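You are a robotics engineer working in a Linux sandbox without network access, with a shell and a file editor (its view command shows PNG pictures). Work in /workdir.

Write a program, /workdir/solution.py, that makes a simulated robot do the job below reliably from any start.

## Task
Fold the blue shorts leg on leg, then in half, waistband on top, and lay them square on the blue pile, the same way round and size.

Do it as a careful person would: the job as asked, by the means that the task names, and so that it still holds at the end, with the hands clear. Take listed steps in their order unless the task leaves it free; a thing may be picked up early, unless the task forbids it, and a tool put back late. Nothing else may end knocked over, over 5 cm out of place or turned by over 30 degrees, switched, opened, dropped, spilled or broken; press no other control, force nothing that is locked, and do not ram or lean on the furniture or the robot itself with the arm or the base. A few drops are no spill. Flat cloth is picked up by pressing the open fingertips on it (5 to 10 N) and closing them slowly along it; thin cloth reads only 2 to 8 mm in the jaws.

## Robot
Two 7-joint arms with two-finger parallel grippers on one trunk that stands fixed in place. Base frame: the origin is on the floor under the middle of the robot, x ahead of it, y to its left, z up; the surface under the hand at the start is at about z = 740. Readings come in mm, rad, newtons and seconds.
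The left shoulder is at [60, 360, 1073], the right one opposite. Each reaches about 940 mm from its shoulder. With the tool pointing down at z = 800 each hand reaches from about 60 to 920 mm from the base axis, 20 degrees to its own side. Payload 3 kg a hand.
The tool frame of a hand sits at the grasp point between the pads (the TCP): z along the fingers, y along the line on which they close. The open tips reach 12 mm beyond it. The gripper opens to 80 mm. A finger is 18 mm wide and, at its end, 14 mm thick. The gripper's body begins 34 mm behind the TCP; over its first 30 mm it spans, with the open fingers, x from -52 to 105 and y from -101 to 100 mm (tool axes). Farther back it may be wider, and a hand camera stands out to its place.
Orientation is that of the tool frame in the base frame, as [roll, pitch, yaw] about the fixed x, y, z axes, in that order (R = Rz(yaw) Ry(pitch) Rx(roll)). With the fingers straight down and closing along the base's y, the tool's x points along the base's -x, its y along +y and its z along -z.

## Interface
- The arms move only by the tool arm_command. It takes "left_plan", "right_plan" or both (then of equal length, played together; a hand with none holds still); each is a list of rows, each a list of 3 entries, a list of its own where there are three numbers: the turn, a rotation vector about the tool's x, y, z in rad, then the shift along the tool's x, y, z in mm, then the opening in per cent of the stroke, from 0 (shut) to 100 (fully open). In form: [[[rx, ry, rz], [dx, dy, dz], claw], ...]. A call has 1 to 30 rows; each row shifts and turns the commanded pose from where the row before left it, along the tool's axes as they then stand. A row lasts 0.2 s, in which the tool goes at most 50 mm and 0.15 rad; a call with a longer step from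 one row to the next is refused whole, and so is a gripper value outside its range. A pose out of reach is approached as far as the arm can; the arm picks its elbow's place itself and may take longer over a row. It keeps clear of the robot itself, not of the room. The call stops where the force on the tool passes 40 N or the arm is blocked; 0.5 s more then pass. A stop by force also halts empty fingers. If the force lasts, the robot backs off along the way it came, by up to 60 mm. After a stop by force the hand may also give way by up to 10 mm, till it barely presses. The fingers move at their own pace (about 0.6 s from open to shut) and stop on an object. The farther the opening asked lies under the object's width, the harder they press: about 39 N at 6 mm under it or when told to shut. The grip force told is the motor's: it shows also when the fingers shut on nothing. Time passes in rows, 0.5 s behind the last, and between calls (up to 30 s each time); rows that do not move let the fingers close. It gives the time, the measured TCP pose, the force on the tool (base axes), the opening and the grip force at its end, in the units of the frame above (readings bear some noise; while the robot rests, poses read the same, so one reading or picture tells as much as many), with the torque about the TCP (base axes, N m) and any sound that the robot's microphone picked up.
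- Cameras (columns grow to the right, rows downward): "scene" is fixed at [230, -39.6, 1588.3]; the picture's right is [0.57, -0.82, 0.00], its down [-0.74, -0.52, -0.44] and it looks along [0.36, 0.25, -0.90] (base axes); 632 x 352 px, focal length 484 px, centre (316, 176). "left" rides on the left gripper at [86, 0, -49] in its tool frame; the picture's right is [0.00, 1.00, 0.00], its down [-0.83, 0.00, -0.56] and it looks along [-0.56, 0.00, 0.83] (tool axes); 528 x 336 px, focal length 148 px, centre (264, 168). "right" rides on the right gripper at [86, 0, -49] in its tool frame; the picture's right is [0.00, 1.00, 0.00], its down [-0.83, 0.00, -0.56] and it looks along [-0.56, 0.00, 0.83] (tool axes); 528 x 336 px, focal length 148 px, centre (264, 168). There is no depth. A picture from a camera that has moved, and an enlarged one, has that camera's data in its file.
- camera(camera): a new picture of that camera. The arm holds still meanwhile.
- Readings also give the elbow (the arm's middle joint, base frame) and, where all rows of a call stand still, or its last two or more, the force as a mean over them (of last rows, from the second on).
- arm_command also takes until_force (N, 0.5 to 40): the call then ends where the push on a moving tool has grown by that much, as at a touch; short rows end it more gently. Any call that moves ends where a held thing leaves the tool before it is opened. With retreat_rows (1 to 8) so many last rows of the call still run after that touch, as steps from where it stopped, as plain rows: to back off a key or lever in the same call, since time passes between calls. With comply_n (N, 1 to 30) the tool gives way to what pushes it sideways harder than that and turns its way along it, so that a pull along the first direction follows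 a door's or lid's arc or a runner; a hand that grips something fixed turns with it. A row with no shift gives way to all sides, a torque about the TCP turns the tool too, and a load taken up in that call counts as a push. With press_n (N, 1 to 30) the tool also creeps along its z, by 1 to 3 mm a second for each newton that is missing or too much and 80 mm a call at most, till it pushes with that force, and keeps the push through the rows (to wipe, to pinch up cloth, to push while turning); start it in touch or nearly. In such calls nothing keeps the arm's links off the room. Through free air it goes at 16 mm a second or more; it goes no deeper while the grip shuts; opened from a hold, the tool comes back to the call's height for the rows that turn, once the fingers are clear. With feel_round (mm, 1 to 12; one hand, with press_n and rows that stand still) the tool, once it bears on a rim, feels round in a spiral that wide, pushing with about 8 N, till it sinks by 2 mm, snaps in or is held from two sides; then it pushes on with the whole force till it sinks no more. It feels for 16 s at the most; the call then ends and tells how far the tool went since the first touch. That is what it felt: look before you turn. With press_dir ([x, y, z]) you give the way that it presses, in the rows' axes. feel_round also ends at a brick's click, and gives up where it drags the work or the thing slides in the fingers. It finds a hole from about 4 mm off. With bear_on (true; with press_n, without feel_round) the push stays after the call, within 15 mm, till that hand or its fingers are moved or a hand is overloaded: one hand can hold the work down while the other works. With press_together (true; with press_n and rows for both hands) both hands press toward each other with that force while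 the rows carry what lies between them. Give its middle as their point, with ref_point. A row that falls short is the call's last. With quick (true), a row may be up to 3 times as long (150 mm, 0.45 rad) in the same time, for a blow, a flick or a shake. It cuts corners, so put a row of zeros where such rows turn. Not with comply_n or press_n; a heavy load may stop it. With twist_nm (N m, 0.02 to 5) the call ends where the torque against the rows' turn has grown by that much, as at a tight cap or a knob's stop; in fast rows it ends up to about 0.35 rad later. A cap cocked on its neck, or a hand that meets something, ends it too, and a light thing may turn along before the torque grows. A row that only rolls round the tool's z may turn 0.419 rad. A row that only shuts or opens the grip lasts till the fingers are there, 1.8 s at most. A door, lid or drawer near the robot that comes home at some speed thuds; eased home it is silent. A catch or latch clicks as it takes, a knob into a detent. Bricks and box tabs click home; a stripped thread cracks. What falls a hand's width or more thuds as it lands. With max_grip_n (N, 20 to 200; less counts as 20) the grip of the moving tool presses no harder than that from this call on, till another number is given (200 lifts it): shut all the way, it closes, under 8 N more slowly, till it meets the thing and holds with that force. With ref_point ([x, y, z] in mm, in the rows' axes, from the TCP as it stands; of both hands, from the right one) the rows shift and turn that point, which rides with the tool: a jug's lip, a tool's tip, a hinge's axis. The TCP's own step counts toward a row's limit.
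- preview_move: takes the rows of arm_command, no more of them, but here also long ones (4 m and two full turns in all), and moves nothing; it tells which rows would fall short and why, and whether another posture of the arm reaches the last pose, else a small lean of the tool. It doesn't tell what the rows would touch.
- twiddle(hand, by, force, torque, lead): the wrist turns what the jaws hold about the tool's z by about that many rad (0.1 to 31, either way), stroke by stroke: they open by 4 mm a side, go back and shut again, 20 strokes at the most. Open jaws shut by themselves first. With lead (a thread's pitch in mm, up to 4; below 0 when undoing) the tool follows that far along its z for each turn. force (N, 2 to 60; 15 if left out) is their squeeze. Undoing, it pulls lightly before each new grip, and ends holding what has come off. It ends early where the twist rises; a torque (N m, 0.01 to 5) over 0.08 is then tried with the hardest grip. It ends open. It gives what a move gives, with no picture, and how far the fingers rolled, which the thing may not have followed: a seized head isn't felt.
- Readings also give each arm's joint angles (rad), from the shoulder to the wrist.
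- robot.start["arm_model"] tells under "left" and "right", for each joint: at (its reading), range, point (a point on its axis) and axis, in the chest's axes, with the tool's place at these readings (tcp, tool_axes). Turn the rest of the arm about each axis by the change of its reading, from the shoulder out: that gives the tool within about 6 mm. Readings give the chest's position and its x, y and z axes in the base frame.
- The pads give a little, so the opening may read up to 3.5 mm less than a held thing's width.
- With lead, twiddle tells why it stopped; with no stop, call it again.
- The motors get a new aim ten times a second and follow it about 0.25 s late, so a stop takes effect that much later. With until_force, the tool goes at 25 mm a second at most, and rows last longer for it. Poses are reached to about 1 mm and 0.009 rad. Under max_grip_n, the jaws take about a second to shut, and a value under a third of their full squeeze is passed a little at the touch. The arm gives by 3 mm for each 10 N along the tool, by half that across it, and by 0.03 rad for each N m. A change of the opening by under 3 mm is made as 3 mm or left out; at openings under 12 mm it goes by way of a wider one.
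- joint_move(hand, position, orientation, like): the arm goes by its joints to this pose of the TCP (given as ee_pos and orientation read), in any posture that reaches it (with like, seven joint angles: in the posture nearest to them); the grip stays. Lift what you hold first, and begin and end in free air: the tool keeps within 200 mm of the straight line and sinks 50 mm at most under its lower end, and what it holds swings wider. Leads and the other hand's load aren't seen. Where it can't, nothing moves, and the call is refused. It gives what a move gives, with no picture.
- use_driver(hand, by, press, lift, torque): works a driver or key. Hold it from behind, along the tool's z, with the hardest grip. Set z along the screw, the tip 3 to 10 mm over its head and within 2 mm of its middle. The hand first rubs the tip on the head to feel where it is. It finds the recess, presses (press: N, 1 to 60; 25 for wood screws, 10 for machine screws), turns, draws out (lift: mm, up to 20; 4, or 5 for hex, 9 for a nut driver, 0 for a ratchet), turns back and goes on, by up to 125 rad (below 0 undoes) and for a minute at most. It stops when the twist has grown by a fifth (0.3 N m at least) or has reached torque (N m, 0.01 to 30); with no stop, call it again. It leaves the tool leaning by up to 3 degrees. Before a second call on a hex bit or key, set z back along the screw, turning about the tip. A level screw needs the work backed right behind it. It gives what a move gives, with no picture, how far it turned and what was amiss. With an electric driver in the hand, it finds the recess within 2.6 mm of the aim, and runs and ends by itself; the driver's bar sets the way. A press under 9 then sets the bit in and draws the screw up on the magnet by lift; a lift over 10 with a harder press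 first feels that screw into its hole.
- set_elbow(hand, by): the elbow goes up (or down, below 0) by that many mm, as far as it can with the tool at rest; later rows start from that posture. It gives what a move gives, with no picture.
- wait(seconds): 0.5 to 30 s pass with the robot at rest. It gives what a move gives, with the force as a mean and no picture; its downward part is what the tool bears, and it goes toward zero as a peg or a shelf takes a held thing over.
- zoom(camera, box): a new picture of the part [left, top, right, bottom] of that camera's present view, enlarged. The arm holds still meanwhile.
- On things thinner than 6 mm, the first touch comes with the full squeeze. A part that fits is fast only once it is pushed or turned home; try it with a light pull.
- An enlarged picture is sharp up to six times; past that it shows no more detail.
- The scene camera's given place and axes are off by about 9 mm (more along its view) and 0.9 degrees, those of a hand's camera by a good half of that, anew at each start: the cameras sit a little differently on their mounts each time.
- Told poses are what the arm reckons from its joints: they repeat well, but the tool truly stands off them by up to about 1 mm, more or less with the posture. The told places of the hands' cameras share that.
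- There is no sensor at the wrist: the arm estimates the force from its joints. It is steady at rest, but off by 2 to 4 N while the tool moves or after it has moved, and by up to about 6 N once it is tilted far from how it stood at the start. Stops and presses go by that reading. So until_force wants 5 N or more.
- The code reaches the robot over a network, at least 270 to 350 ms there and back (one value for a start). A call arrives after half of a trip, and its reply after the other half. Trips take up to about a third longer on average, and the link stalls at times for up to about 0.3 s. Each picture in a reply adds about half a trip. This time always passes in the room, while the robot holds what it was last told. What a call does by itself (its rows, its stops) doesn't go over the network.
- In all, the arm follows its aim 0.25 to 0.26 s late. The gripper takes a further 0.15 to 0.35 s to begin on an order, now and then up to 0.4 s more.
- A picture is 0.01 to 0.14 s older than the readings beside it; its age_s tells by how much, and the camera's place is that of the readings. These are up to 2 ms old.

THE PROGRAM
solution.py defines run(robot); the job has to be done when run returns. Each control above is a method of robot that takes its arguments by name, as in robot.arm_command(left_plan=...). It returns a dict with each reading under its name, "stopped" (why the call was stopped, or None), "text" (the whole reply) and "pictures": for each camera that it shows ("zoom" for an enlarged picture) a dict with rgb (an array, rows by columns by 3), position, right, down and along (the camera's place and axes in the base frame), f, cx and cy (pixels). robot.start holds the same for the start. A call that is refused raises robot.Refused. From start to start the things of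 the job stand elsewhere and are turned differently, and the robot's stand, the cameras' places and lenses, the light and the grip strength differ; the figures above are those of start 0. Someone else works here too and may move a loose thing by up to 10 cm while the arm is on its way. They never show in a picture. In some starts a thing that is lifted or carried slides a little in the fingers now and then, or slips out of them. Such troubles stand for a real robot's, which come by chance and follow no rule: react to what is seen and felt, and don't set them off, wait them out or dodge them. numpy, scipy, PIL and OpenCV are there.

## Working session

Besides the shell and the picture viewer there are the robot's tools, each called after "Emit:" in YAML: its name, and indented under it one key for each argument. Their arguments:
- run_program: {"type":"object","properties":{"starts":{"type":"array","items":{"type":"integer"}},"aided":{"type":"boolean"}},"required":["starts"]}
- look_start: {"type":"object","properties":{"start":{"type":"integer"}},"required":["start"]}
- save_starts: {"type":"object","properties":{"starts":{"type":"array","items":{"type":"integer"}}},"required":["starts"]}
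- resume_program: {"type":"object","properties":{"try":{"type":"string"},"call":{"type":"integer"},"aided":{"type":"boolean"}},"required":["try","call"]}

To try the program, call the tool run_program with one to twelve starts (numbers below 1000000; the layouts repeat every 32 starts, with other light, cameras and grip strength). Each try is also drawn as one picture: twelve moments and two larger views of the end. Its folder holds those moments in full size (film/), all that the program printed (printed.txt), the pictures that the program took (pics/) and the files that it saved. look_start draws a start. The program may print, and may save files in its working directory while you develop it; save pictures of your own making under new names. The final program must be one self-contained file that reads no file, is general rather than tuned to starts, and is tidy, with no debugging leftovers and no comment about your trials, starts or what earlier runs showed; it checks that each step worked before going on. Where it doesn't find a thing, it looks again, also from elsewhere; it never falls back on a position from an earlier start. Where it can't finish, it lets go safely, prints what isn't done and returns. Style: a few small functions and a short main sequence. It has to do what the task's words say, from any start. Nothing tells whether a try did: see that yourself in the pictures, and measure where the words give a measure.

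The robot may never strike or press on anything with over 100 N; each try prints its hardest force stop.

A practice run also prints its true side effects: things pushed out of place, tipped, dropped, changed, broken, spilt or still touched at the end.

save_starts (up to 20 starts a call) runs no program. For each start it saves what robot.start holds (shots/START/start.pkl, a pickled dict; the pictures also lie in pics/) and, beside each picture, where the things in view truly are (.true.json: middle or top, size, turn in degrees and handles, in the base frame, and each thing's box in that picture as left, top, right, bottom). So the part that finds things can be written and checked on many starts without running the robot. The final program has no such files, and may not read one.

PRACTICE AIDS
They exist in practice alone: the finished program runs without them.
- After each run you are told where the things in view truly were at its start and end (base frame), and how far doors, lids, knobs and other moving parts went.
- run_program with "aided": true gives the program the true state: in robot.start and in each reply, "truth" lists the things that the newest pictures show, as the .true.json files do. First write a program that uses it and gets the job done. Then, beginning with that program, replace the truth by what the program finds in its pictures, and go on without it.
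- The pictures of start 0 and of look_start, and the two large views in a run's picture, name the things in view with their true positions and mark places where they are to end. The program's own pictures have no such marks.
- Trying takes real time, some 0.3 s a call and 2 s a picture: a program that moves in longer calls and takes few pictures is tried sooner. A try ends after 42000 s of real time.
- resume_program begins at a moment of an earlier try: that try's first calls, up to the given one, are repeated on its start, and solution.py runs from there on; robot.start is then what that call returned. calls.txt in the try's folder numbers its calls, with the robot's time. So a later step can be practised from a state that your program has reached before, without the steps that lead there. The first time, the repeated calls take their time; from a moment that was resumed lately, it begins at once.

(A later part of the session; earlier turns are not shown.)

```bash
cd /workdir; ls; ls dev; cat dev/p1_see.py
```

```text
dev
pics
runs
shots
solution.py
start0
a.png
b.png
e1.py
e2.py
e3.py
e4.py
e5.py
e6.py
e7.py
e8.py
fake.py
fake2.py
fw.py
hook.py
ik.py
lib.py
ls.sh
m0.png
m1.png
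m2.png
m3.png
main.py
mk.sh
mkres.py
mont.py
ol.py
old
om.py
p1_see.py
p2_arms.py
p3_job.py
pm.py
r1.py
r2.py
r3.py
rm.py
see.py
st.py
summ.py
t1.py
t2.py
t3.py
t4.py
t5.py
t6.py
v1.py
v13.py
v15.py
v16.py
v17.py
v19.py
v2.py
vm.py
"""Fold the blue shorts leg on leg, then in half, and lay them on the blue pile.

Lengths are in mm and angles in degrees. On a piece of cloth, s runs from its near edge
away from the robot and t from its middle to the left.
"""
import cv2
import numpy as np
from scipy.ndimage import gaussian_filter1d, map_coordinates
from scipy.optimize import least_squares
from scipy.signal import find_peaks
from scipy.spatial.transform import Rotation as Rot

HANDS = ('left', 'right')
UP = np.array([0.0, 0.0, 1.0])
TABLE = 740.0
CLOTH = TABLE + 4           # height of the rim of flat cloth
TIP = 12.0                  # the fingertips reach this far beyond the TCP
GRIPPER = np.array([[226, 192], [302, 192], [368, 262], [528, 262],
                    [528, 336], [0, 336], [0, 262], [160, 262]])   # pixels that the shut hand hides


class Failed(Exception):
    """A step did not work."""


def heading(yaw):
    return np.array([np.cos(np.radians(yaw)), np.sin(np.radians(yaw)), 0.0])


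# ---------------------------------------------------------------- seeing

def sample(image, pixels):
    return map_coordinates(image, [pixels[..., 1], pixels[..., 0]], order=1, mode='nearest')


class View:
    """A hand camera's picture; blue is 1 on the cloth and 0 off it, free is 1 where the hand hides nothing."""

    def __init__(self, hand, picture):
        self.hand = hand
        self.place = np.array(picture['position'], float)
        self.axes = np.array([picture['right'], picture['down'], picture['along']], float).T
        self.focal, self.centre = picture['f'], np.array([picture['cx'], picture['cy']]) - 0.5
        self.rgb = cv2.GaussianBlur(picture['rgb'].astype(np.float32), (0, 0), 0.7)
        self.free = np.zeros(self.rgb.shape[:2], np.uint8)
        self.free[3:-3, 3:-3] = 1
        cv2.fillPoly(self.free, [GRIPPER], 0)
        red, blue = self.rgb[..., 0], self.rgb[..., 2]
        hue, lit = (blue + 8) / (red + 8), (self.free > 0) & (self.rgb.max(2) > 40)
        cloth = lit & (hue > 1.22)
        rim = lit & ~cloth & (cv2.dilate(cloth.astype(np.uint8), np.ones((15, 15))) > 0)
        excess = blue - (np.median(hue[rim]) if rim.any() else 1) * red
        self.blue = excess / (np.median(excess[cloth]) if cloth.any() else 255)

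    def camera(self, mounts):
        """Place and axes of the camera, corrected by the shift and turn of its mount."""
        mount = mounts[self.hand]
        return self.place + self.axes @ mount[:3], self.axes @ Rot.from_rotvec(mount[3:]).as_matrix()

    def pixels(self, points, mounts):
        place, axes = self.camera(mounts)
        rays = (points - place) @ axes
        return self.focal * rays[..., :2] / np.maximum(rays[..., 2:], 1) + self.centre

    def points(self, pixels, z, mounts):
        place, axes = self.camera(mounts)
        rays = np.c_[(pixels - self.centre) / self.focal, np.ones(len(pixels))] @ axes.T
        return place + rays * (z - place[2]) / rays[:, 2:]

    def edges(self):
        """Pixels on the cloth's outline, and each pixel's signed distance from that outline."""
        fine = (cv2.resize(self.blue, None, fx=3, fy=3, interpolation=cv2.INTER_CUBIC) > 0.5).astype(np.uint8)
        outside, inside = (cv2.distanceTransform(mask, cv2.DIST_L2, 0) for mask in (1 - fine, fine))
        distance = cv2.resize((outside - inside + fine - 0.5) / 3, None, fx=1 / 3, fy=1 / 3, interpolation=cv2.INTER_AREA)
        pixels = (np.argwhere(inside == 1)[::9, ::-1] + 0.5) / 3 - 0.5
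        return pixels[sample(self.free, pixels) > 0], distance


def square_yaw(points):
    """The yaw at which the most points line up along or across."""
    def straightness(yaw):
        offsets = [points @ heading(yaw + turn) for turn in (0, 90)]
        counts = [np.bincount((d - d.min() + 10.5).astype(int)).astype(float) for d in offsets]
        return sum((gaussian_filter1d(c, 2.5, mode='constant') ** 2).sum() for c in counts)

    return max(np.arange(-45, 45, 0.25), key=straightness)


class Patch:
    """The outline of a piece of cloth, in a frame along its straight edges."""

    def __init__(self, outline, yaw=None):
        self.outline = outline
        self.area = cv2.contourArea(outline[:, :2].astype(np.float32))
        self.yaw = square_yaw(outline) if yaw is None else yaw
        self.u, self.v = heading(self.yaw), heading(self.yaw + 90)
        s, t = outline @ self.u, outline @ self.v
        near, far = np.median(s[s < s.min() + 15]), np.median(s[s > s.max() - 15])
        self.length, self.width = far - near, np.ptp(t)
        self.origin = near * self.u + (t.min() + t.max()) / 2 * self.v
        self.middle = self.origin + self.length / 2 * self.u

    def at(self, s, t, height=0.0):
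        """The TCP's place with the fingertips that high over the table at s, t."""
        return self.origin + s * self.u + t * self.v + (TABLE + TIP + height) * UP

    def local(self, points):
        return (points - self.origin) @ np.c_[self.u, self.v]

    def sides(self, s):
        """t of the right and the left edge at s."""
        along, across = self.local(self.outline).T
        band = across[abs(along - s) < 6]
        return (band.min(), band.max()) if len(band) else (0.0, 0.0)


def patches(views, mounts, z=CLOTH, beside=None):
    """The pieces of blue cloth that the views show at height z, the largest first, leaving out the patch beside."""
    x, y = np.meshgrid(np.arange(150, 1100, 2.0), np.arange(-850, 800, 2.0), indexing='ij')
    grid = np.dstack([x, y, np.full_like(x, z)])
    total, weights = 0.0, 1e-9
    for view in views:
        pixels, place = view.pixels(grid, mounts).astype(np.float32), view.camera(mounts)[0]
        steepness = (place[2] - z) / np.linalg.norm(grid - place, axis=-1)
        weight = cv2.remap(view.free, pixels, None, cv2.INTER_NEAREST) * steepness ** 6
        total, weights = total + weight * cv2.remap(view.blue, pixels, None, cv2.INTER_LINEAR), weights + weight
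    mask = (total / weights > 0.5).astype(np.uint8)
    if beside:
        cv2.fillPoly(mask, [((beside.outline - grid[0, 0])[:, 1::-1] / 2).astype(np.int32)], 0)
    mask = cv2.morphologyEx(mask, cv2.MORPH_OPEN, np.ones((11, 11) if beside else (3, 3)))
    contours = cv2.findContours(mask, cv2.RETR_EXTERNAL, cv2.CHAIN_APPROX_NONE)[0]
    found = [Patch(grid[c[:, 0, 1], c[:, 0, 0]]) for c in contours if cv2.contourArea(c) > 90 ** 2]
    return sorted(found, key=lambda patch: -patch.area)


def fit_mounts(views, flat, mounts):
    """The cameras' mount errors that make all views agree on a flat patch, and what is left over in pixels."""
    polygon, pairs = flat.outline[:, :2].astype(np.float32), []
    edges = [view.edges() for view in views]
    for view, (pixels, _) in zip(views, edges):
        points = view.points(pixels, CLOTH, mounts)
        near = np.array([abs(cv2.pointPolygonTest(polygon, tuple(p[:2]), True)) < 30 for p in points], bool)
        for other, (_, distance) in zip(views, edges):
            clear = sample(cv2.erode(other.free, np.ones((17, 17))), other.pixels(points, mounts)) > 0
            if other is not view:
                pairs.append((view, pixels[near & clear], other, distance))

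    def scaled(x):
        return dict(zip(HANDS, x.reshape(2, 6) * [6, 6, 8, 0.01, 0.01, 0.01]))

    def misfit(x):
        trial = scaled(x)
        return np.concatenate([sample(distance, other.pixels(view.points(pixels, CLOTH, trial), trial))
                               for view, pixels, other, distance in pairs] + [x])

    fit = least_squares(misfit, np.zeros(12), loss='soft_l1', f_scale=0.7, max_nfev=30)
    return scaled(fit.x), np.percentile(abs(fit.fun), 75)


def table_edge(views, mounts, shorts):
    """x of the table's near edge in front of the shorts, or of the hem if no edge shows."""
    xs = shorts.outline[:, 0].min() - 6 - np.arange(150.0)
    x, y = np.meshgrid(xs, shorts.middle[1] + np.arange(-250, 250, 5.0), indexing='ij')
    grid, steps = np.dstack([x, y, np.full_like(x, TABLE)]), []
    for view in views:
        pixels = view.pixels(grid, mounts)
        colour = np.log(np.dstack([sample(view.rgb[..., c], pixels) for c in range(3)]) + 10)
        clear = sample(view.free, pixels).all(axis=0)
        steps.append(np.linalg.norm(colour[6:] - colour[:-6], axis=-1)[:, clear])
    step = np.median(np.hstack(steps + [np.zeros((len(xs) - 6, 1))]), axis=1)
    peaks = find_peaks(step, height=0.1, prominence=0.05)[0]
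    return xs[3 + peaks[0]] if len(peaks) else xs[0]
```

```bash
cd /workdir; cat dev/p2_arms.py; cat dev/p3_job.py
```

```text
# ---------------------------------------------------------------- moving

def tool(yaw, lean=0.0, roll=0.0):
    """Fingers down; at yaw 0 they close along y, lean points them toward +x and roll toward +y."""
    return Rot.from_euler('ZXY', [yaw, roll, 180 - lean], degrees=True)


def eye(point, height, yaw, lean):
    """The pose of a shut hand whose camera stands that high over the table at point."""
    turn = tool(yaw, lean)
    return np.array([point[0], point[1], TABLE + height]) - turn.apply([86, 0, -50]), turn, 0


def left_reaches(place, turn):
    """Whether the left wrist, 207 mm behind the TCP and 88 mm aside, stays within the arm's stretch."""
    along, wrist = turn.apply(UP), place - 207 * turn.apply(UP) - [60, 360, 1073]
    return np.hypot(wrist @ along, np.linalg.norm(np.cross(wrist, along)) - 88) < 708


class Arms:
    """Both arms and their cameras. A pose is (place, turn, opening); a goal maps hands to poses."""

    def __init__(self, robot):
        self.robot, self.state = robot, robot.start
        self.opening = dict.fromkeys(HANDS, 100.0)
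        self.mounts = dict.fromkeys(HANDS, np.zeros(6))
        self.holding = False

    def pose(self, hand):
        return (np.array(self.state[hand + '_ee_pos'], float),
                Rot.from_euler('xyz', self.state[hand + '_orientation']), self.opening[hand])

    def width(self, hand):
        return self.state[hand + '_grip_width']

    def play(self, goals, **options):
        """Sends one row for each goal. Returns why the arms were stopped, or None."""
        for first in range(0, len(goals), 30):
            plans = {}
            for hand in goals[0]:
                poses = [self.pose(hand)] + [goal[hand] for goal in goals[first:first + 30]]
                plans[hand + '_plan'] = [[(a.inv() * b).as_rotvec().tolist(), a.inv().apply(q - p).tolist(), float(opening)]
                                         for (p, a, _), (q, b, opening) in zip(poses, poses[1:])]
                self.opening[hand] = poses[-1][2]
            self.state = self.robot.arm_command(**plans, **options)
            if self.state['stopped']:
                return self.state['stopped']
        return None

    def follow(self, goals, step=45, exact=True, **options):
        """Goes through the goals in straight lines and, if exact, checks that the last is reached."""
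        rows, last = [], {hand: self.pose(hand) for hand in goals[0]}
        for goal in goals:
            legs = {h: (p, a, goal[h][0] - p, (a.inv() * goal[h][1]).as_rotvec()) for h, (p, a, _) in last.items()}
            count = 1 + int(max(max(np.linalg.norm(d) / step, np.linalg.norm(r) / 0.14) for _, _, d, r in legs.values()))
            rows += [{h: (p + d * k / count, a * Rot.from_rotvec(r * k / count), goal[h][2])
                      for h, (p, a, d, r) in legs.items()} for k in range(1, count + 1)]
            last = goal
        stopped = self.play(rows, **options)
        short = max(np.linalg.norm(self.pose(hand)[0] - last[hand][0]) for hand in last)
        if exact and (stopped or short > 25):
            raise Failed(f'a move ended {short:.0f} mm short ({stopped or "out of reach"})')

    def go(self, step=45, exact=True, **goal):
        self.follow([goal], step, exact)

    def rise(self, height, **openings):
        self.go(exact=False, **{hand: (self.pose(hand)[0] + height * UP, self.pose(hand)[1], opening)
                                for hand, opening in openings.items()})

    def unwind(self):
        """Brings an arm whose wrist has bent over backward into its first posture again."""
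        start = self.robot.start
        for hand in HANDS:
            if self.state[hand + '_joint angles'][5] < 0.05:
                self.rise(100, **self.opening)
                self.state = self.robot.joint_move(hand=hand, position=start[hand + '_ee_pos'], like=start[hand + '_joint angles'],
                                                   orientation=start[hand + '_orientation'])

    def pinch(self, goal, travel, force, rows):
        """Presses the open fingertips on the cloth and shuts them slowly while the hands travel."""
        self.go(25, **{hand: (place - 11 * turn.apply(UP), turn, opening) for hand, (place, turn, opening) in goal.items()})
        start = {hand: self.pose(hand) for hand in goal}
        parts = np.clip(np.arange(-5, rows + 3) / rows, 0, 1)
        if self.play([{h: (p + travel[h] * part, a, opening * (1 - part)) for h, (p, a, opening) in start.items()}
                      for part in parts], press_n=force):
            self.play([{hand: self.pose(hand) for hand in goal}] * 4, press_n=force)

    def look(self, **goal):
        """The views of these hands from these poses, or from as near to them as they get."""
        if not self.holding:
            self.unwind()
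        self.follow([goal, goal], exact=False)
        return [View(hand, self.robot.camera(camera=hand)['pictures'][hand]) for hand in goal]


# ---------------------------------------------------------------- finding things

def look_across(arms, point):
    """Both hands' views of what lies about point, from its left and its right."""
    return arms.look(left=eye(point + [0, 245, 0], 400, -90, -6), right=eye(point - [0, 245, 0], 400, 90, -6))


def survey(arms):
    """Finds the shorts and the pile, and calibrates the hand cameras on the shorts' outline."""
    for x, y in ((520, 25), (600, 120), (480, -100)):
        views = arms.look(left=eye([x, y + 275], 420, 0, -28), right=eye([x, y - 275], 420, 0, -28))
        found = patches(views, arms.mounts)
        if len(found) < 2:
            continue
        shorts, pile = found[0].middle, found[1].middle
        views += arms.look(left=eye(shorts + [-20, 380, 0], 330, 30, -28), right=eye(shorts + [0, -190, 0], 360, 90, -34))
        views += arms.look(left=eye(shorts + [0, 150, 0], 330, -90, -34), right=eye(pile + [0, 50, 0], 400, 90, -34))
        views += look_across(arms, shorts)
        mounts, misfit = fit_mounts(views, found[0], arms.mounts)
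        if misfit < 1.0:
            arms.mounts = mounts
            return found[:2]
    raise Failed('the shorts and the pile were not found')


def nearest(views, mounts, z, point, beside=None):
    return min(patches(views, mounts, z, beside), key=lambda patch: np.linalg.norm(patch.middle - point), default=None)


def find(arms, look, point, z, beside=None):
    """The cloth about point and the views of it; looks again until the views are centred on it."""
    for _ in range(3):
        views = look(arms, point)
        patch = nearest(views, arms.mounts, z, point, beside)
        if patch and np.linalg.norm(patch.middle - point) < 40:
            return patch, views
        point = patch.middle if patch else point + [50, 50, 0]
    raise Failed('the cloth was not found again')


def look_at_pile(arms, point, height=400):
    return arms.look(right=eye(point + [0, 75, 0], height, 90, -34))


def measure_pile(arms, point):
    """The pile's outline, and the height of its top garment's rim, from its length as seen from two heights."""
    far, (high,) = find(arms, look_at_pile, point, CLOTH)
    near, (low,) = find(arms, lambda arms, point: look_at_pile(arms, point, 260), far.middle, CLOTH)
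    heights = [view.camera(arms.mounts)[0][2] - CLOTH for view in (high, low)]
    rim = CLOTH + np.clip((far.length - near.length) / (far.length / heights[0] - near.length / heights[1]), 0, 120)
    return nearest([high], arms.mounts, rim, far.middle), rim


# ---------------------------------------------------------------- the job

HEM_YAW, HEM_LEAN, HEM_IN, HEM_OPEN, ARC = 30, 26, 16, 62, 0.97
HEM_WAY = [(0.085, 0.955), (0.13, 0.89), (0.3, 0.76), (0.55, 0.56), (0.78, 0.3), (0.91, 0.06)]
WAIST_WAY = [(0.087, 0.965), (0.19, 0.915), (0.36, 0.79), (0.58, 0.58), (0.82, 0.28), (1.02, 0.08)]
STROKE, LAST_STROKE = 11, 415
END_Z, SKEW, OVER, SHARE, FORWARD = 35, -4, 6, 0.5, 250
EXPO, TUG = 0.5, 5
GRIP_LEFT, GRIP_RIGHT = 32, 22


def slide(arms, shorts, target):
    """Presses on both sides of the flat shorts and slides them square and taut, the middle of their hems to target."""
    s = 0.47 * shorts.length
    right, left = shorts.sides(s)

    def hands(part, height):
        yaw = shorts.yaw * (1 - part)
        middle = shorts.at(0, 0, height) + (target - shorts.origin) * part + s * heading(yaw)
        inset = 28 - 9 * part
        return {'left': (middle + (left - inset) * heading(yaw + 90), tool(yaw - 90), 60),
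                'right': (middle + (right + inset) * heading(yaw + 90), tool(yaw + 90), 60)}

    arms.go(**hands(0, 60))
    arms.go(25, **hands(0, 9))
    rows = 1 + int(max(np.linalg.norm(hands(1, 0)[h][0] - hands(0, 0)[h][0]) for h in HANDS) / 12)
    arms.play([hands(max(k, 0) / rows, 9) for k in range(-6, rows + 1)], press_n=5)
    arms.rise(70, left=60, right=60)


def square_shorts(arms, shorts, pile):
    """Brings the flat shorts square and clear of the pile, to where both hands reach their left side."""
    shorts, views = find(arms, look_across, shorts.middle, CLOTH)
    if np.ptp(shorts.sides(15)) < 1.2 * np.ptp(shorts.sides(shorts.length - 15)):
        raise Failed('the shorts do not lie flat with their hems toward the robot')
    x = max(table_edge(views, arms.mounts, shorts) + 10, 285)
    clear = max(p[1] - shorts.sides(p[0] - x)[0] for p in pile.outline[::8]) + 28
    target, width = np.array([x, max(min(clear, 148), 100 + 0.4 * (x - 285)), 0]), shorts.width
    for _ in range(3):
        if abs(shorts.yaw) < 2.5 and np.linalg.norm(shorts.origin - target) < 16 and shorts.width > width - 14:
            break
        slide(arms, shorts, target)
        shorts, _ = find(arms, look_across, target + shorts.length / 2 * heading(0), CLOTH)
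    return shorts


def grip(arms, goal, travel, force, rows, least):
    """Pinches the cloth, and again with any hand that holds less than least, which is all the layers."""
    arms.go(**{hand: (place + 70 * UP, turn, opening) for hand, (place, turn, opening) in goal.items()})
    arms.holding = True
    for more in (0, 2, 4):
        arms.pinch(goal, travel, force + more, rows)
        goal = {hand: pose for hand, pose in goal.items() if arms.width(hand) < least[hand]}
        if not goal:
            return
        if more < 4:
            for height in (0, 20):
                arms.rise(height, **{hand: pose[2] for hand, pose in goal.items()})
    check_held(arms)


def check_held(arms):
    if min(map(arms.width, HANDS)) < 1:
        raise Failed('a hand does not hold the cloth')


def fold_leg_on_leg(arms, shorts):
    """The right hand takes the left hem corner, the left hand the left waist corner, and both turn that half over."""
    yaw, u, v, top = shorts.yaw, shorts.u, shorts.v, shorts.length - 17
    outward = heading(yaw + HEM_YAW + 90)
    hem = shorts.at(HEM_IN, shorts.sides(HEM_IN)[1] - 2, 3) - (7 + 0.4 * HEM_OPEN) * outward
    waist = shorts.at(top, shorts.sides(top - 5)[1] - 19, 3)
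    arms.go(left=(waist + 130 * UP - 60 * u + 60 * v, tool(yaw - 100), 50), right=(shorts.at(120, -80, 150), tool(yaw + 10), 42))
    grip(arms, {'left': (waist, tool(yaw - 180, -25), 50), 'right': (hem, tool(yaw + HEM_YAW, HEM_LEAN), HEM_OPEN)},
         {'left': -18 * v, 'right': (2 - 0.4 * HEM_OPEN) * outward}, 9, 10, {'left': 3.6, 'right': 2.8})
    (hem_s, hem_r), (waist_s, waist_r) = (shorts.local(arms.pose(hand)[0]) for hand in ('right', 'left'))

    def hands(part, hem, waist):
        lean = np.interp(part, [0, 0.3, 0.6, 1], [HEM_LEAN, HEM_LEAN / 2, 0, -15])
        roll = np.interp(part, [0, 0.05, 0.2, 0.4, 0.7], [0, 3, 31, 31, 0])     # keeps the right arm under the left
        return {'right': (shorts.at(hem_s, -hem[0] * hem_r, 3 + hem[1] * hem_r), tool(yaw + HEM_YAW * (1 - part), lean, roll), 0),
                'left': (shorts.at(waist_s, -waist[0] * waist_r, 3 + waist[1] * waist_r), tool(yaw - 180, -25 - 5 * part), 0)}

    way = [hands(a / np.pi, *[(-np.cos(a), ARC * np.sin(a))] * 2) for a in np.radians(np.linspace(6, 88, 14))]
    way += [hands(0.53 + 0.47 * w[0], h, w) for h, w in zip(HEM_WAY, WAIST_WAY)]
    arms.follow(way, 26)
    check_held(arms)
    arms.follow([{'left': (arms.pose('left')[0] - back * u + up * UP, arms.pose('left')[1], 50)}
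                 for back, up in [(5, 0), (10, 0), (15, 0), (25, 3), (35, 8), (35, 40), (30, 80)]])
    align_leg(arms, shorts)
    arms.follow([{'right': (arms.pose('right')[0] - out * v + up * UP, arms.pose('right')[1], 50)}
                 for out, up in [(4, 0), (8, 0), (12, 0), (12, 3), (12, 8), (12, 40), (12, 80)]])
    arms.holding = False
    arms.go(right=(shorts.at(60, -200, 120), tool(yaw + 45), 0))


def align_leg(arms, shorts):
    """Draws the top leg on, with the right hand, by as much as its inner edge still shows beside the lower leg's."""
    def inner_edge(outline, limit):
        s, t = shorts.local(outline).T
        return np.max((t - 0.15 * s)[(s > 25) & (s < 90) & (t < limit)], initial=-100)

    arms.go(left=(shorts.at(330, 100, 200), tool(shorts.yaw - 90), 0))
    for _ in range(2):
        seen = nearest(arms.look(left=eye(shorts.at(90, 130), 330, -90, -20)), arms.mounts, CLOTH + 3, shorts.at(200, -100))
        lag = inner_edge(seen.outline, 100) - inner_edge(shorts.outline, 0) if seen else 0
        log('LAG', lag)
        if lag < 6:
            return
        arms.go(15, right=(arms.pose('right')[0] - min(lag + 3, 50) * shorts.v, *arms.pose('right')[1:]))


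def smooth(arms, shorts):
    """At the hem, the hip and the waist, the left hand holds the layers down and the right brushes the top one outward."""
    for s, t, gap, lean in ((55, -55, 148, 12), (212, -25, 135, 20), (LAST_STROKE, -25, 135, 20)):
        near, far = (shorts.at(s + ds, shorts.sides(s + ds)[0]) for ds in (-39, 39))
        yaw = np.degrees(np.arctan2(far[1] - near[1], far[0] - near[0]))
        edge, inward = (near + far) / 2, heading(yaw + 90)
        reach = (t - shorts.local(edge)[1]) / (inward @ shorts.v)
        pin, brush = tool(yaw - 90, lean), tool(yaw + 90, 5)
        way = [(50, reach - gap, 55), (20, reach - gap, 30), (8, reach - gap, STROKE), (8, reach - gap, STROKE),
               (8, -4, STROKE), (8, -8, 30), (8, -8, 55)]
        goals = [{'left': (edge + reach * inward + held * UP, pin, 50), 'right': (edge + inside * inward + height * UP, brush, 80)}
                 for held, inside, height in way]
        arms.follow(goals[:1], exact=False)
        arms.follow(goals[1:], 28, exact=False)
        arms.rise(45, left=50, right=80)
        arms.unwind()
    arms.rise(120, left=0, right=0)


def check_strip(arms, shorts, pile):
    """The outline of the shorts folded leg on leg, if they are that, in a frame along the fold."""
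    strip, _ = find(arms, look_across, shorts.middle - shorts.width / 4 * shorts.v, CLOTH + 8, pile)
    strip = Patch(strip.outline, square_yaw(strip.outline[strip.local(strip.outline)[:, 0] > strip.length / 2]))
    if abs(strip.width - shorts.width / 2) > 45 or abs(strip.length - shorts.length) > 40:
        raise Failed('the legs do not lie on each other')
    return strip


def fold_onto_pile(arms, strip, pile, rim):
    """Lifts the strip by its fold line, so that it hangs in half, and lays it on the pile, free ends first."""
    s, slant, first = strip.length - pile.length + 8, -100 * np.tan(np.radians(SKEW)), strip.yaw + SKEW
    right, left = strip.sides(s - slant)[0] + GRIP_RIGHT, strip.sides(s + 40)[1] - GRIP_LEFT
    grip(arms, {'left': (strip.at(s + slant, left, 5), tool(first - 90, 18), 100), 'right': (strip.at(s - slant, right, 5), tool(first + 90), 100)},
         dict.fromkeys(HANDS, 0), 10, 14, dict.fromkeys(HANDS, 6.5))
    start = arms.pose('left')[0]
    span = (start - arms.pose('right')[0]) @ heading(first + 90) + 3

    def hands(place, yaw, roll, lean=30, opening=0):
        other = place - span * heading(yaw + 90)
        tilt = np.interp(np.hypot(other[0] - 60, other[1] + 360), [260, 450, 600, 880], [-22, 12, 25, 58]) * min(1, roll / 25)
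        return {'left': (place, tool(yaw - 90, lean, roll), opening), 'right': (other, tool(yaw + 90, 0, -tilt), opening)}

    def above(goal, opening=0):
        """The goal with each hand raised by as much as its lower finger dips, tilted and opened."""
        return {hand: (place + (abs(turn.as_matrix()[2, :2]) @ [9, 14 + 0.4 * opening]) * UP, turn, opening)
                for hand, (place, turn, _) in goal.items()}

    def within_reach(place, yaw):
        while not left_reaches(*above(hands(place, yaw, 25))['left'][:2]):
            place = place + [-1.2, 1.4, 0]
        return place

    yaw = pile.yaw + 0.9 + SKEW
    end = pile.at(pile.length / 2 - 97 + slant, pile.width / 2 - GRIP_LEFT - 3, rim - TABLE - TIP + END_Z)
    for swing in range(0, 90, 2):
        top = within_reach(end, yaw) + FORWARD * heading(pile.yaw - 1 + swing) + 235 * UP
        if left_reaches(*hands(top, yaw + swing, 60)['left'][:2]):
            break
    over = OVER * min(1, swing / 20)
    end = within_reach(end + SHARE * span * np.radians(over) * pile.u, yaw - over)
    log('PLAN', swing, over, ri(pile.local(end)), ri(pile.local(top)))
    arms.follow([hands(start + height * UP, first, 0, 18) for height in (20, 50, 300)], 30)
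    check_held(arms)
    start, parts = arms.pose('left')[0], np.clip(np.arange(1, 20) / 17, 0, 1)
    arms.follow([hands(start + (top + 30 * UP - start) * q, first + (yaw + swing - first) * q, 60 * q, 18 + 12 * q)
                 for q in parts ** 2 * (3 - 2 * parts)], 48)
    check_held(arms)
    arms.follow([above(hands(end + (top - end) * q, yaw - over + (swing + over) * q ** EXPO, 25 + 35 * q)) for q in np.linspace(1, 0, 19)])
    check_held(arms)
    arms.follow([{hand: (place - back * heading(yaw) + up * UP, turn, opening) for hand, (place, turn, _) in above(hands(end, yaw - over, 25), opening).items()}
                 for back, up, opening in [(5, 0, 20), (10, 0, 40), (20, 2, 60), (35, 4, 60), (55, 10, 60), (65, 40, 60), (40, 80, 60)]], exact=False)
    arms.rise(0, left=60, right=60)
    arms.holding = False
    arms.rise(90, left=60, right=60)


def tug_waistband(arms, pile, rim, s, t):
    """Presses on the waistband, whose left end lies at s, t, and slides that end to the pile's corner."""
    shift = (pile.length + 3 - s) * pile.u + (pile.width / 2 - 3 - t) * pile.v
    place, turn = pile.at(s - 14, min(t - 40, pile.width / 2 - 20), rim - TABLE + 22), tool(pile.yaw + 20, 15)
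    arms.go(right=(place + 70 * UP, turn, 0))
    arms.go(25, right=(place, turn, 0))
    arms.play([{'right': (place + shift * max(k, 0) / 10, turn, 0)} for k in range(-9, 11)], press_n=TUG)
    arms.rise(80, right=0)


def check_stack(arms, pile, rim):
    """Brings an overhanging waistband onto the pile, and checks that nothing stands out over the pile's edges."""
    arms.go(exact=False, left=(np.array([450, 200, 1000.0]), tool(-45), 0))
    for last in (False, False, True):
        stack, _ = find(arms, look_at_pile, pile.middle, rim + 8)
        before, after = pile.local(pile.outline), pile.local(stack.outline)
        s, t = after[after[:, 1] > pile.width / 2 + 10].T
        if last or s.max(initial=0) < 180:
            break
        log('TUG', s.max(), t[s > s.max() - 25].max())
        tug_waistband(arms, pile, rim, s.max(), t[s > s.max() - 25].max())
    over = max(*(after.max(0) - before.max(0)), *(before.min(0) - after.min(0)))
    if over > 25:
        raise Failed(f'the shorts do not lie square on the pile (out by {over:.0f} mm)')


def withdraw(arms):
    """Sets down what is held, and takes the hands clear."""
    if arms.holding:
        drop = max(0, min(arms.pose(hand)[0][2] for hand in HANDS) - TABLE - 70)
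        arms.follow([{hand: (arms.pose(hand)[0] - drop * UP, *arms.pose(hand)[1:]) for hand in HANDS}], exact=False, until_force=12)
        arms.rise(0, left=60, right=60)
    arms.go(exact=False, **{hand: (place + max(0, TABLE + 250 - place[2]) * UP, turn, 60)
                            for hand, (place, turn, _) in zip(HANDS, map(arms.pose, HANDS))})


def run(robot):
    arms = Arms(robot)
    try:
        shorts, pile = survey(arms)
        shorts = square_shorts(arms, shorts, pile)
        fold_leg_on_leg(arms, shorts)
        smooth(arms, shorts)
        pile, rim = measure_pile(arms, pile.middle)
        fold_onto_pile(arms, check_strip(arms, shorts, pile), pile, rim)
        check_stack(arms, pile, rim)
        print('The shorts are folded and lie on the pile.')
    except (Failed, robot.Refused) as trouble:
        print('Not done:', trouble)
    withdraw(arms)
```

```bash
cd /workdir; cat dev/mk.sh dev/v19.py dev/hook.py dev/st.py dev/rm.py dev/om.py
```

```text
#!/bin/bash
cd /workdir; cat dev/p1_see.py dev/p2_arms.py dev/p3_job.py > dev/main.py
if [ "$1" = final ]; then cp dev/main.py solution.py; exit; fi
cat dev/main.py dev/hook.py $1 > solution.py
python3 - >> solution.py <<'P'
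import pickle,os
print('KEYS=',{int(s):list(pickle.load(open(f'/workdir/shots/{s}/start.pkl','rb'))['left_ee_pos']) for s in os.listdir('/workdir/shots')})
P
IDS=[3,35,67,14,46,17,22,26,21,6,30,16]
def variant(s):
    k=IDS.index(s)
    return dict(FORWARD=[250,275,250,250,275,275,250,275,275,265,250,265][k],EXPO=[.5,.5,.85,.85,.5,.5,.85,.85,.5,.5,.85,.5][k])


# ================= development wrapper
import pickle, time, zlib, traceback
def log(*a):
    s=' '.join(str(np.round(x,1).tolist()) if isinstance(x,(np.ndarray,float,np.floating)) else str(x) for x in a)
    with open('log.txt','a') as f: f.write(s+'\n')
def ri(x): return np.round(np.array(x,float)).astype(int).tolist()
DEV={'stage':'start','n':0,'truth':None,'calls':0}
class Spy:
    def __init__(s,r): s.r=r; s.start=r.start; s.Refused=r.Refused
    def __getattr__(s,k): return getattr(s.r,k)
    def arm_command(s,**k):
        L=s.r.arm_command(**k); DEV['calls']+=1
        log('   ',DEV['calls'],DEV['stage'],{a:b for a,b in k.items() if not a.endswith('plan')} or '',*[f"| {ri(L[h+'_ee_pos'])} F{ri(L[h+'_wrist_force'])} w{L[h+'_grip_width']}" for h in HANDS],('STOP '+L['stopped'][:90]) if L['stopped'] else '')
        with open('joints.txt','a') as f: f.write(f"{DEV['calls']} {DEV['stage']} "+' '.join(str(np.round(L[h+'_joint angles'],2).tolist())+str(ri(L[h+'_elbow'])) for h in HANDS)+' '+L['text'][:L['text'].find('clock')][:300].replace('\n',' ')+'\n')
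        return L
    def camera(s,camera,tag=None):
        r=s.r.camera(camera=camera); p=dict(r['pictures'][camera]); DEV['n']+=1; DEV['calls']+=1
        name=f"v{DEV['n']:02d}_{tag or DEV['stage']+'-'+camera[0]}"; p['hand']=camera; p['mounts']=DEV['arms'].mounts
        cv2.imwrite(name+'.png',p['rgb'][:,:,::-1]); pickle.dump(p,open(name+'.pkl','wb'))
        for t in r.get('truth',[]):
            if t['name']=='blue shorts': DEV['truth']=t
            if t['name'].startswith('folded') and t['centre'][2]>756: DEV['pile']=t
        return r
def _wrap(name,after=None):
    f=globals()[name]
    def g(*a,**k):
        old=DEV['stage']; DEV['stage']=name.split('_')[-1] if name.startswith(('measure','check')) else name.split('_')[0]
        if name=='fold_onto_pile': DEV['stage']='carry'
        if old=='stack': DEV['stage']='stack'
        try: r=f(*a,**k)
        finally: DEV['stage']=old
        if after: after(r,*a)
        return r
    globals()[name]=g
def _p(p): return f'o{ri(p.origin[:2])} yaw {p.yaw} size {ri([p.length,p.width])}'
def _corners(p):
    T=DEV['truth']
    if not T: return ''
    C=np.array(T['own_corners']+[T['neck']],float); return ri(np.c_[p.local(C),C[:,2]]),T['top_z']
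def _pile(r,*a):
    P=DEV.get('pile'); log('PILE',_p(r[0]),'rim',r[1],(ri(r[0].local(np.array(P['centre']))-[r[0].length/2,0]),P['yaw']+90,P['centre']) if P else '')
    DEV['piles']=DEV.get('piles',[])+[r]; pickle.dump([(p.outline,z) for p,z in DEV['piles']],open('piles.pkl','wb'))
    if len(DEV['piles'])>1:
        p=DEV['piles'][0][0]; b,c=p.local(p.outline),p.local(r[0].outline)
        log('OVER far,left',ri(c.max(0)-b.max(0)),'near,right',ri(b.min(0)-c.min(0)),_corners(p))
_wrap('survey',lambda r,A:log('SURVEY',_p(r[0]),_p(r[1]),ri(A.mounts['left'][:3]),ri(A.mounts['right'][:3])))
_wrap('square_shorts',lambda r,*a:(DEV.update(flat=r),log('SQUARE',_p(r),_corners(r))))
def _folded(r,A,S):
    if globals().get('PEEK'):
        DEV['stage']='raw'; A.look(right=eye(S.middle-[0,200,0],400,90,-6),left=(S.at(330,260,200),tool(-90),0)) if 0 else (A.go(left=(S.at(330,260,200),tool(-90),0)),A.look(right=eye(S.middle-[0,200,0],400,90,-6))); DEV['stage']='start'
    log('FOLDED',time.time()-DEV['t0'],_corners(S))
_wrap('fold_leg_on_leg',_folded); _wrap('smooth')
_wrap('check_strip',lambda r,*a:log('STRIP',_p(r),_corners(DEV['flat']),ri([r.sides(20),r.sides(212),r.sides(252),r.sides(r.length-20)])))
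_wrap('fold_onto_pile',lambda r,*a:log('LAID',time.time()-DEV['t0']))
_wrap('check_stack'); _wrap('measure_pile',_pile)
_find=find
def find(A,look,pt,z,*b):
    r=_find(A,look,pt,z,*b)
    if DEV['stage']=='stack': _pile((r[0],z))
    return r
_held=check_held
def check_held(A):
    _held(A)
    if DEV['stage']=='carry' and globals().get('PEEK'):
        DEV['hang']=DEV.get('hang',0)+1; A.robot.camera('left',f"hang{DEV['hang']}")
        l,r=A.pose('left')[0],A.pose('right')[0]; v=(l-r)*[1,1,0]; v/=np.linalg.norm(v); T=DEV['truth']
        if T: log('HANG',DEV['hang'],ri((np.array(T['own_corners']+[T['neck']])-l)@np.c_[np.cross(v,UP),v,UP]))
_pinch=Arms.pinch
def _pinch2(s,goal,*a): _pinch(s,goal,*a); log('PINCH',{h:s.width(h) for h in goal})
Arms.pinch=_pinch2
_init=Arms.__init__
def _init2(s,r): _init(s,r); DEV['arms']=s
Arms.__init__=_init2
def key(start): return min(KEYS,key=lambda s:np.linalg.norm(np.array(KEYS[s])-start['left_ee_pos'])) if 'KEYS' in globals() else None
_run=run; _print=print
def print(*a): _print(*a); log('SAID',*a)
def run(robot):
    DEV['t0']=time.time(); k=key(robot.start); log('KEY',k)
    v=variant(k) if 'variant' in globals() else {}
    globals().update(v); log('VARIANT',v)
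    try: _run(Spy(robot))
    except Exception: log('ERROR',traceback.format_exc()); raise
    log('END',time.time()-DEV['t0'],DEV['arms'].state['clock'])
"""summary: st.py RUN"""
import sys,glob,re,ast,numpy as np
run=sys.argv[1]
for d in sorted(glob.glob(f'runs/{run}_start*'),key=lambda d:int(d.split('start')[1])):
    L=open(d+'/log.txt').read().split('\n'); g=lambda k:[l for l in L if l.startswith(k)]
    C=lambda l:np.array(ast.literal_eval(re.search(r'\[\[[-\d, \[\]]*?\]\]',l)[0]))
    V=ast.literal_eval(g('VARIANT')[0][8:]); V.pop('PEEK',0)
    o=[d.split('start')[1],' '.join(f'{k[:6]}={v}' if not isinstance(v,list) else k[:6] for k,v in V.items()),'|']
    W=[re.findall(r'w([\d.]+)',l) for l in L if re.match(r' +\d+ fold',l)]
    i=max(i for i,l in enumerate([l for l in L if re.match(r' +\d+ fold',l)]) if 'press_n' in l); o+=['hem',W[i][1],W[i+2][1] if len(W)>i+2 else '',f'n{(i-3)//4+1}','lag',*[l[4:] for l in g('LAG')]]
    try:
        c=C(g('STRIP')[0]); o+=['dH',(c[0]-c[1])[:2].tolist(),'dW',(c[3]-c[2]).tolist(),'W',re.search(r'yaw (\S+) size \[\d+, (\d+)',g('STRIP')[0]).groups()]
        o+=[l[5:] for l in g('PLAN')]
        o+=g('TUG')
        for l in g('OVER'): c=C(l); o+=['END',c[:2,:2].tolist(),c[2,:2].tolist(),c[4].tolist(),'top',l.split(',')[-1].strip(' ).0')]
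    except Exception as e: pass
    o+=[l[:60] for l in g('SAID Not')]
    print(re.sub(r"[']",'',' '.join(map(str,o))).replace(', ',','))
"""result montage in the pile's frame, calibrated: rm.py RUN [cols] [starts] [tag]"""
import sys,glob,cv2,numpy as np,os,pickle,re,ast
sys.path.insert(0,'dev'); from p1_see import *
run=sys.argv[1]; cols=int(sys.argv[2]) if len(sys.argv)>2 else 4
ds=sorted(glob.glob(f'runs/{run}_start*'),key=lambda d:int(d.split('start')[1]))
if len(sys.argv)>3 and sys.argv[3]!='-': ds=[f'runs/{run}_start{s}' for s in sys.argv[3].split(',')]
tag=sys.argv[4] if len(sys.argv)>4 else 'stack-r'
W=1680//cols; res=440/W; ims=[]
for d in ds:
    fs=sorted(glob.glob(f'{d}/v[0-9][0-9]_{tag}.pkl'))
    if not fs: continue
    L=[l for l in open(d+'/log.txt') if l.startswith('PILE')]
    m=re.search(r'\], ([-\d.]+), (\[[^\]]*\])\)',L[-1])
    if m: ps=float(m[1]); c=np.array(ast.literal_eval(m[2]))
    else:
        P=Patch(pickle.load(open(d+'/piles.pkl','rb'))[0][0]); ps=P.yaw+0.9; c=P.middle+2*P.u-5*P.v
    for f in fs:
     p=pickle.load(open(f,'rb')); V=View(p['hand'],p); u,v=heading(ps),heading(ps+90)
     S,T=np.meshgrid(np.arange(185,-185,-res),np.arange(220,-220,-res)[:W],indexing='ij')
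     q=V.pixels(np.array([c[0],c[1],785])+S[...,None]*u+T[...,None]*v,p['mounts']).astype(np.float32)
     im=cv2.remap(p['rgb'],q,None,cv2.INTER_CUBIC)[:,:,::-1].copy(); im=np.clip(255*(im/255.)**0.75,0,255).astype(np.uint8)
     cv2.rectangle(im,(int((220-158.5)/res),int((185-139)/res)),(int((220+158.5)/res),int((185+139)/res)),(0,255,255),1)
     cv2.putText(im,d.split('start')[1],(4,16),0,0.55,(0,0,255),2); ims.append(im)
while len(ims)%cols: ims.append(np.zeros_like(ims[0]))
cv2.imwrite('dev/a.png',np.vstack([np.hstack(ims[i:i+cols]) for i in range(0,len(ims),cols)]))
"""ortho montage: om.py RUNNO tag x0,x1,y0,y1 [cols] [starts] [z]"""
import sys,glob,cv2,numpy as np,os,pickle
sys.path.insert(0,'dev'); from lib import ortho
run,tags=sys.argv[1],sys.argv[2].split(','); x0,x1,y0,y1=map(int,sys.argv[3].split(',')); cols=int(sys.argv[4])
ds=sorted(glob.glob(f'runs/{run}_start*'),key=lambda d:int(d.split('start')[1]))
if len(sys.argv)>5 and sys.argv[5]!='-': ds=[f'runs/{run}_start{s}' for s in sys.argv[5].split(',')]
z=float(sys.argv[6]) if len(sys.argv)>6 else 748
res=(y1-y0)/(1680//cols); ims=[]
for d in ds:
  for t in tags:
    for f in sorted(glob.glob(f'{d}/v[0-9][0-9]_{t}.pkl')):
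        im=ortho(pickle.load(open(f,'rb')),z,(x0,x1),(y0,y1),res)[:,:,::-1].copy()
        im=np.clip(255*(im/255.)**0.8,0,255).astype(np.uint8)
        cv2.putText(im,d.split('start')[1]+' '+os.path.basename(f)[4:-4],(4,16),0,0.55,(0,0,255),2); ims.append(im)
while len(ims)%cols: ims.append(np.zeros_like(ims[0]))
cv2.imwrite('dev/a.png',np.vstack([np.hstack(ims[i:i+cols]) for i in range(0,len(ims),cols)]))
```

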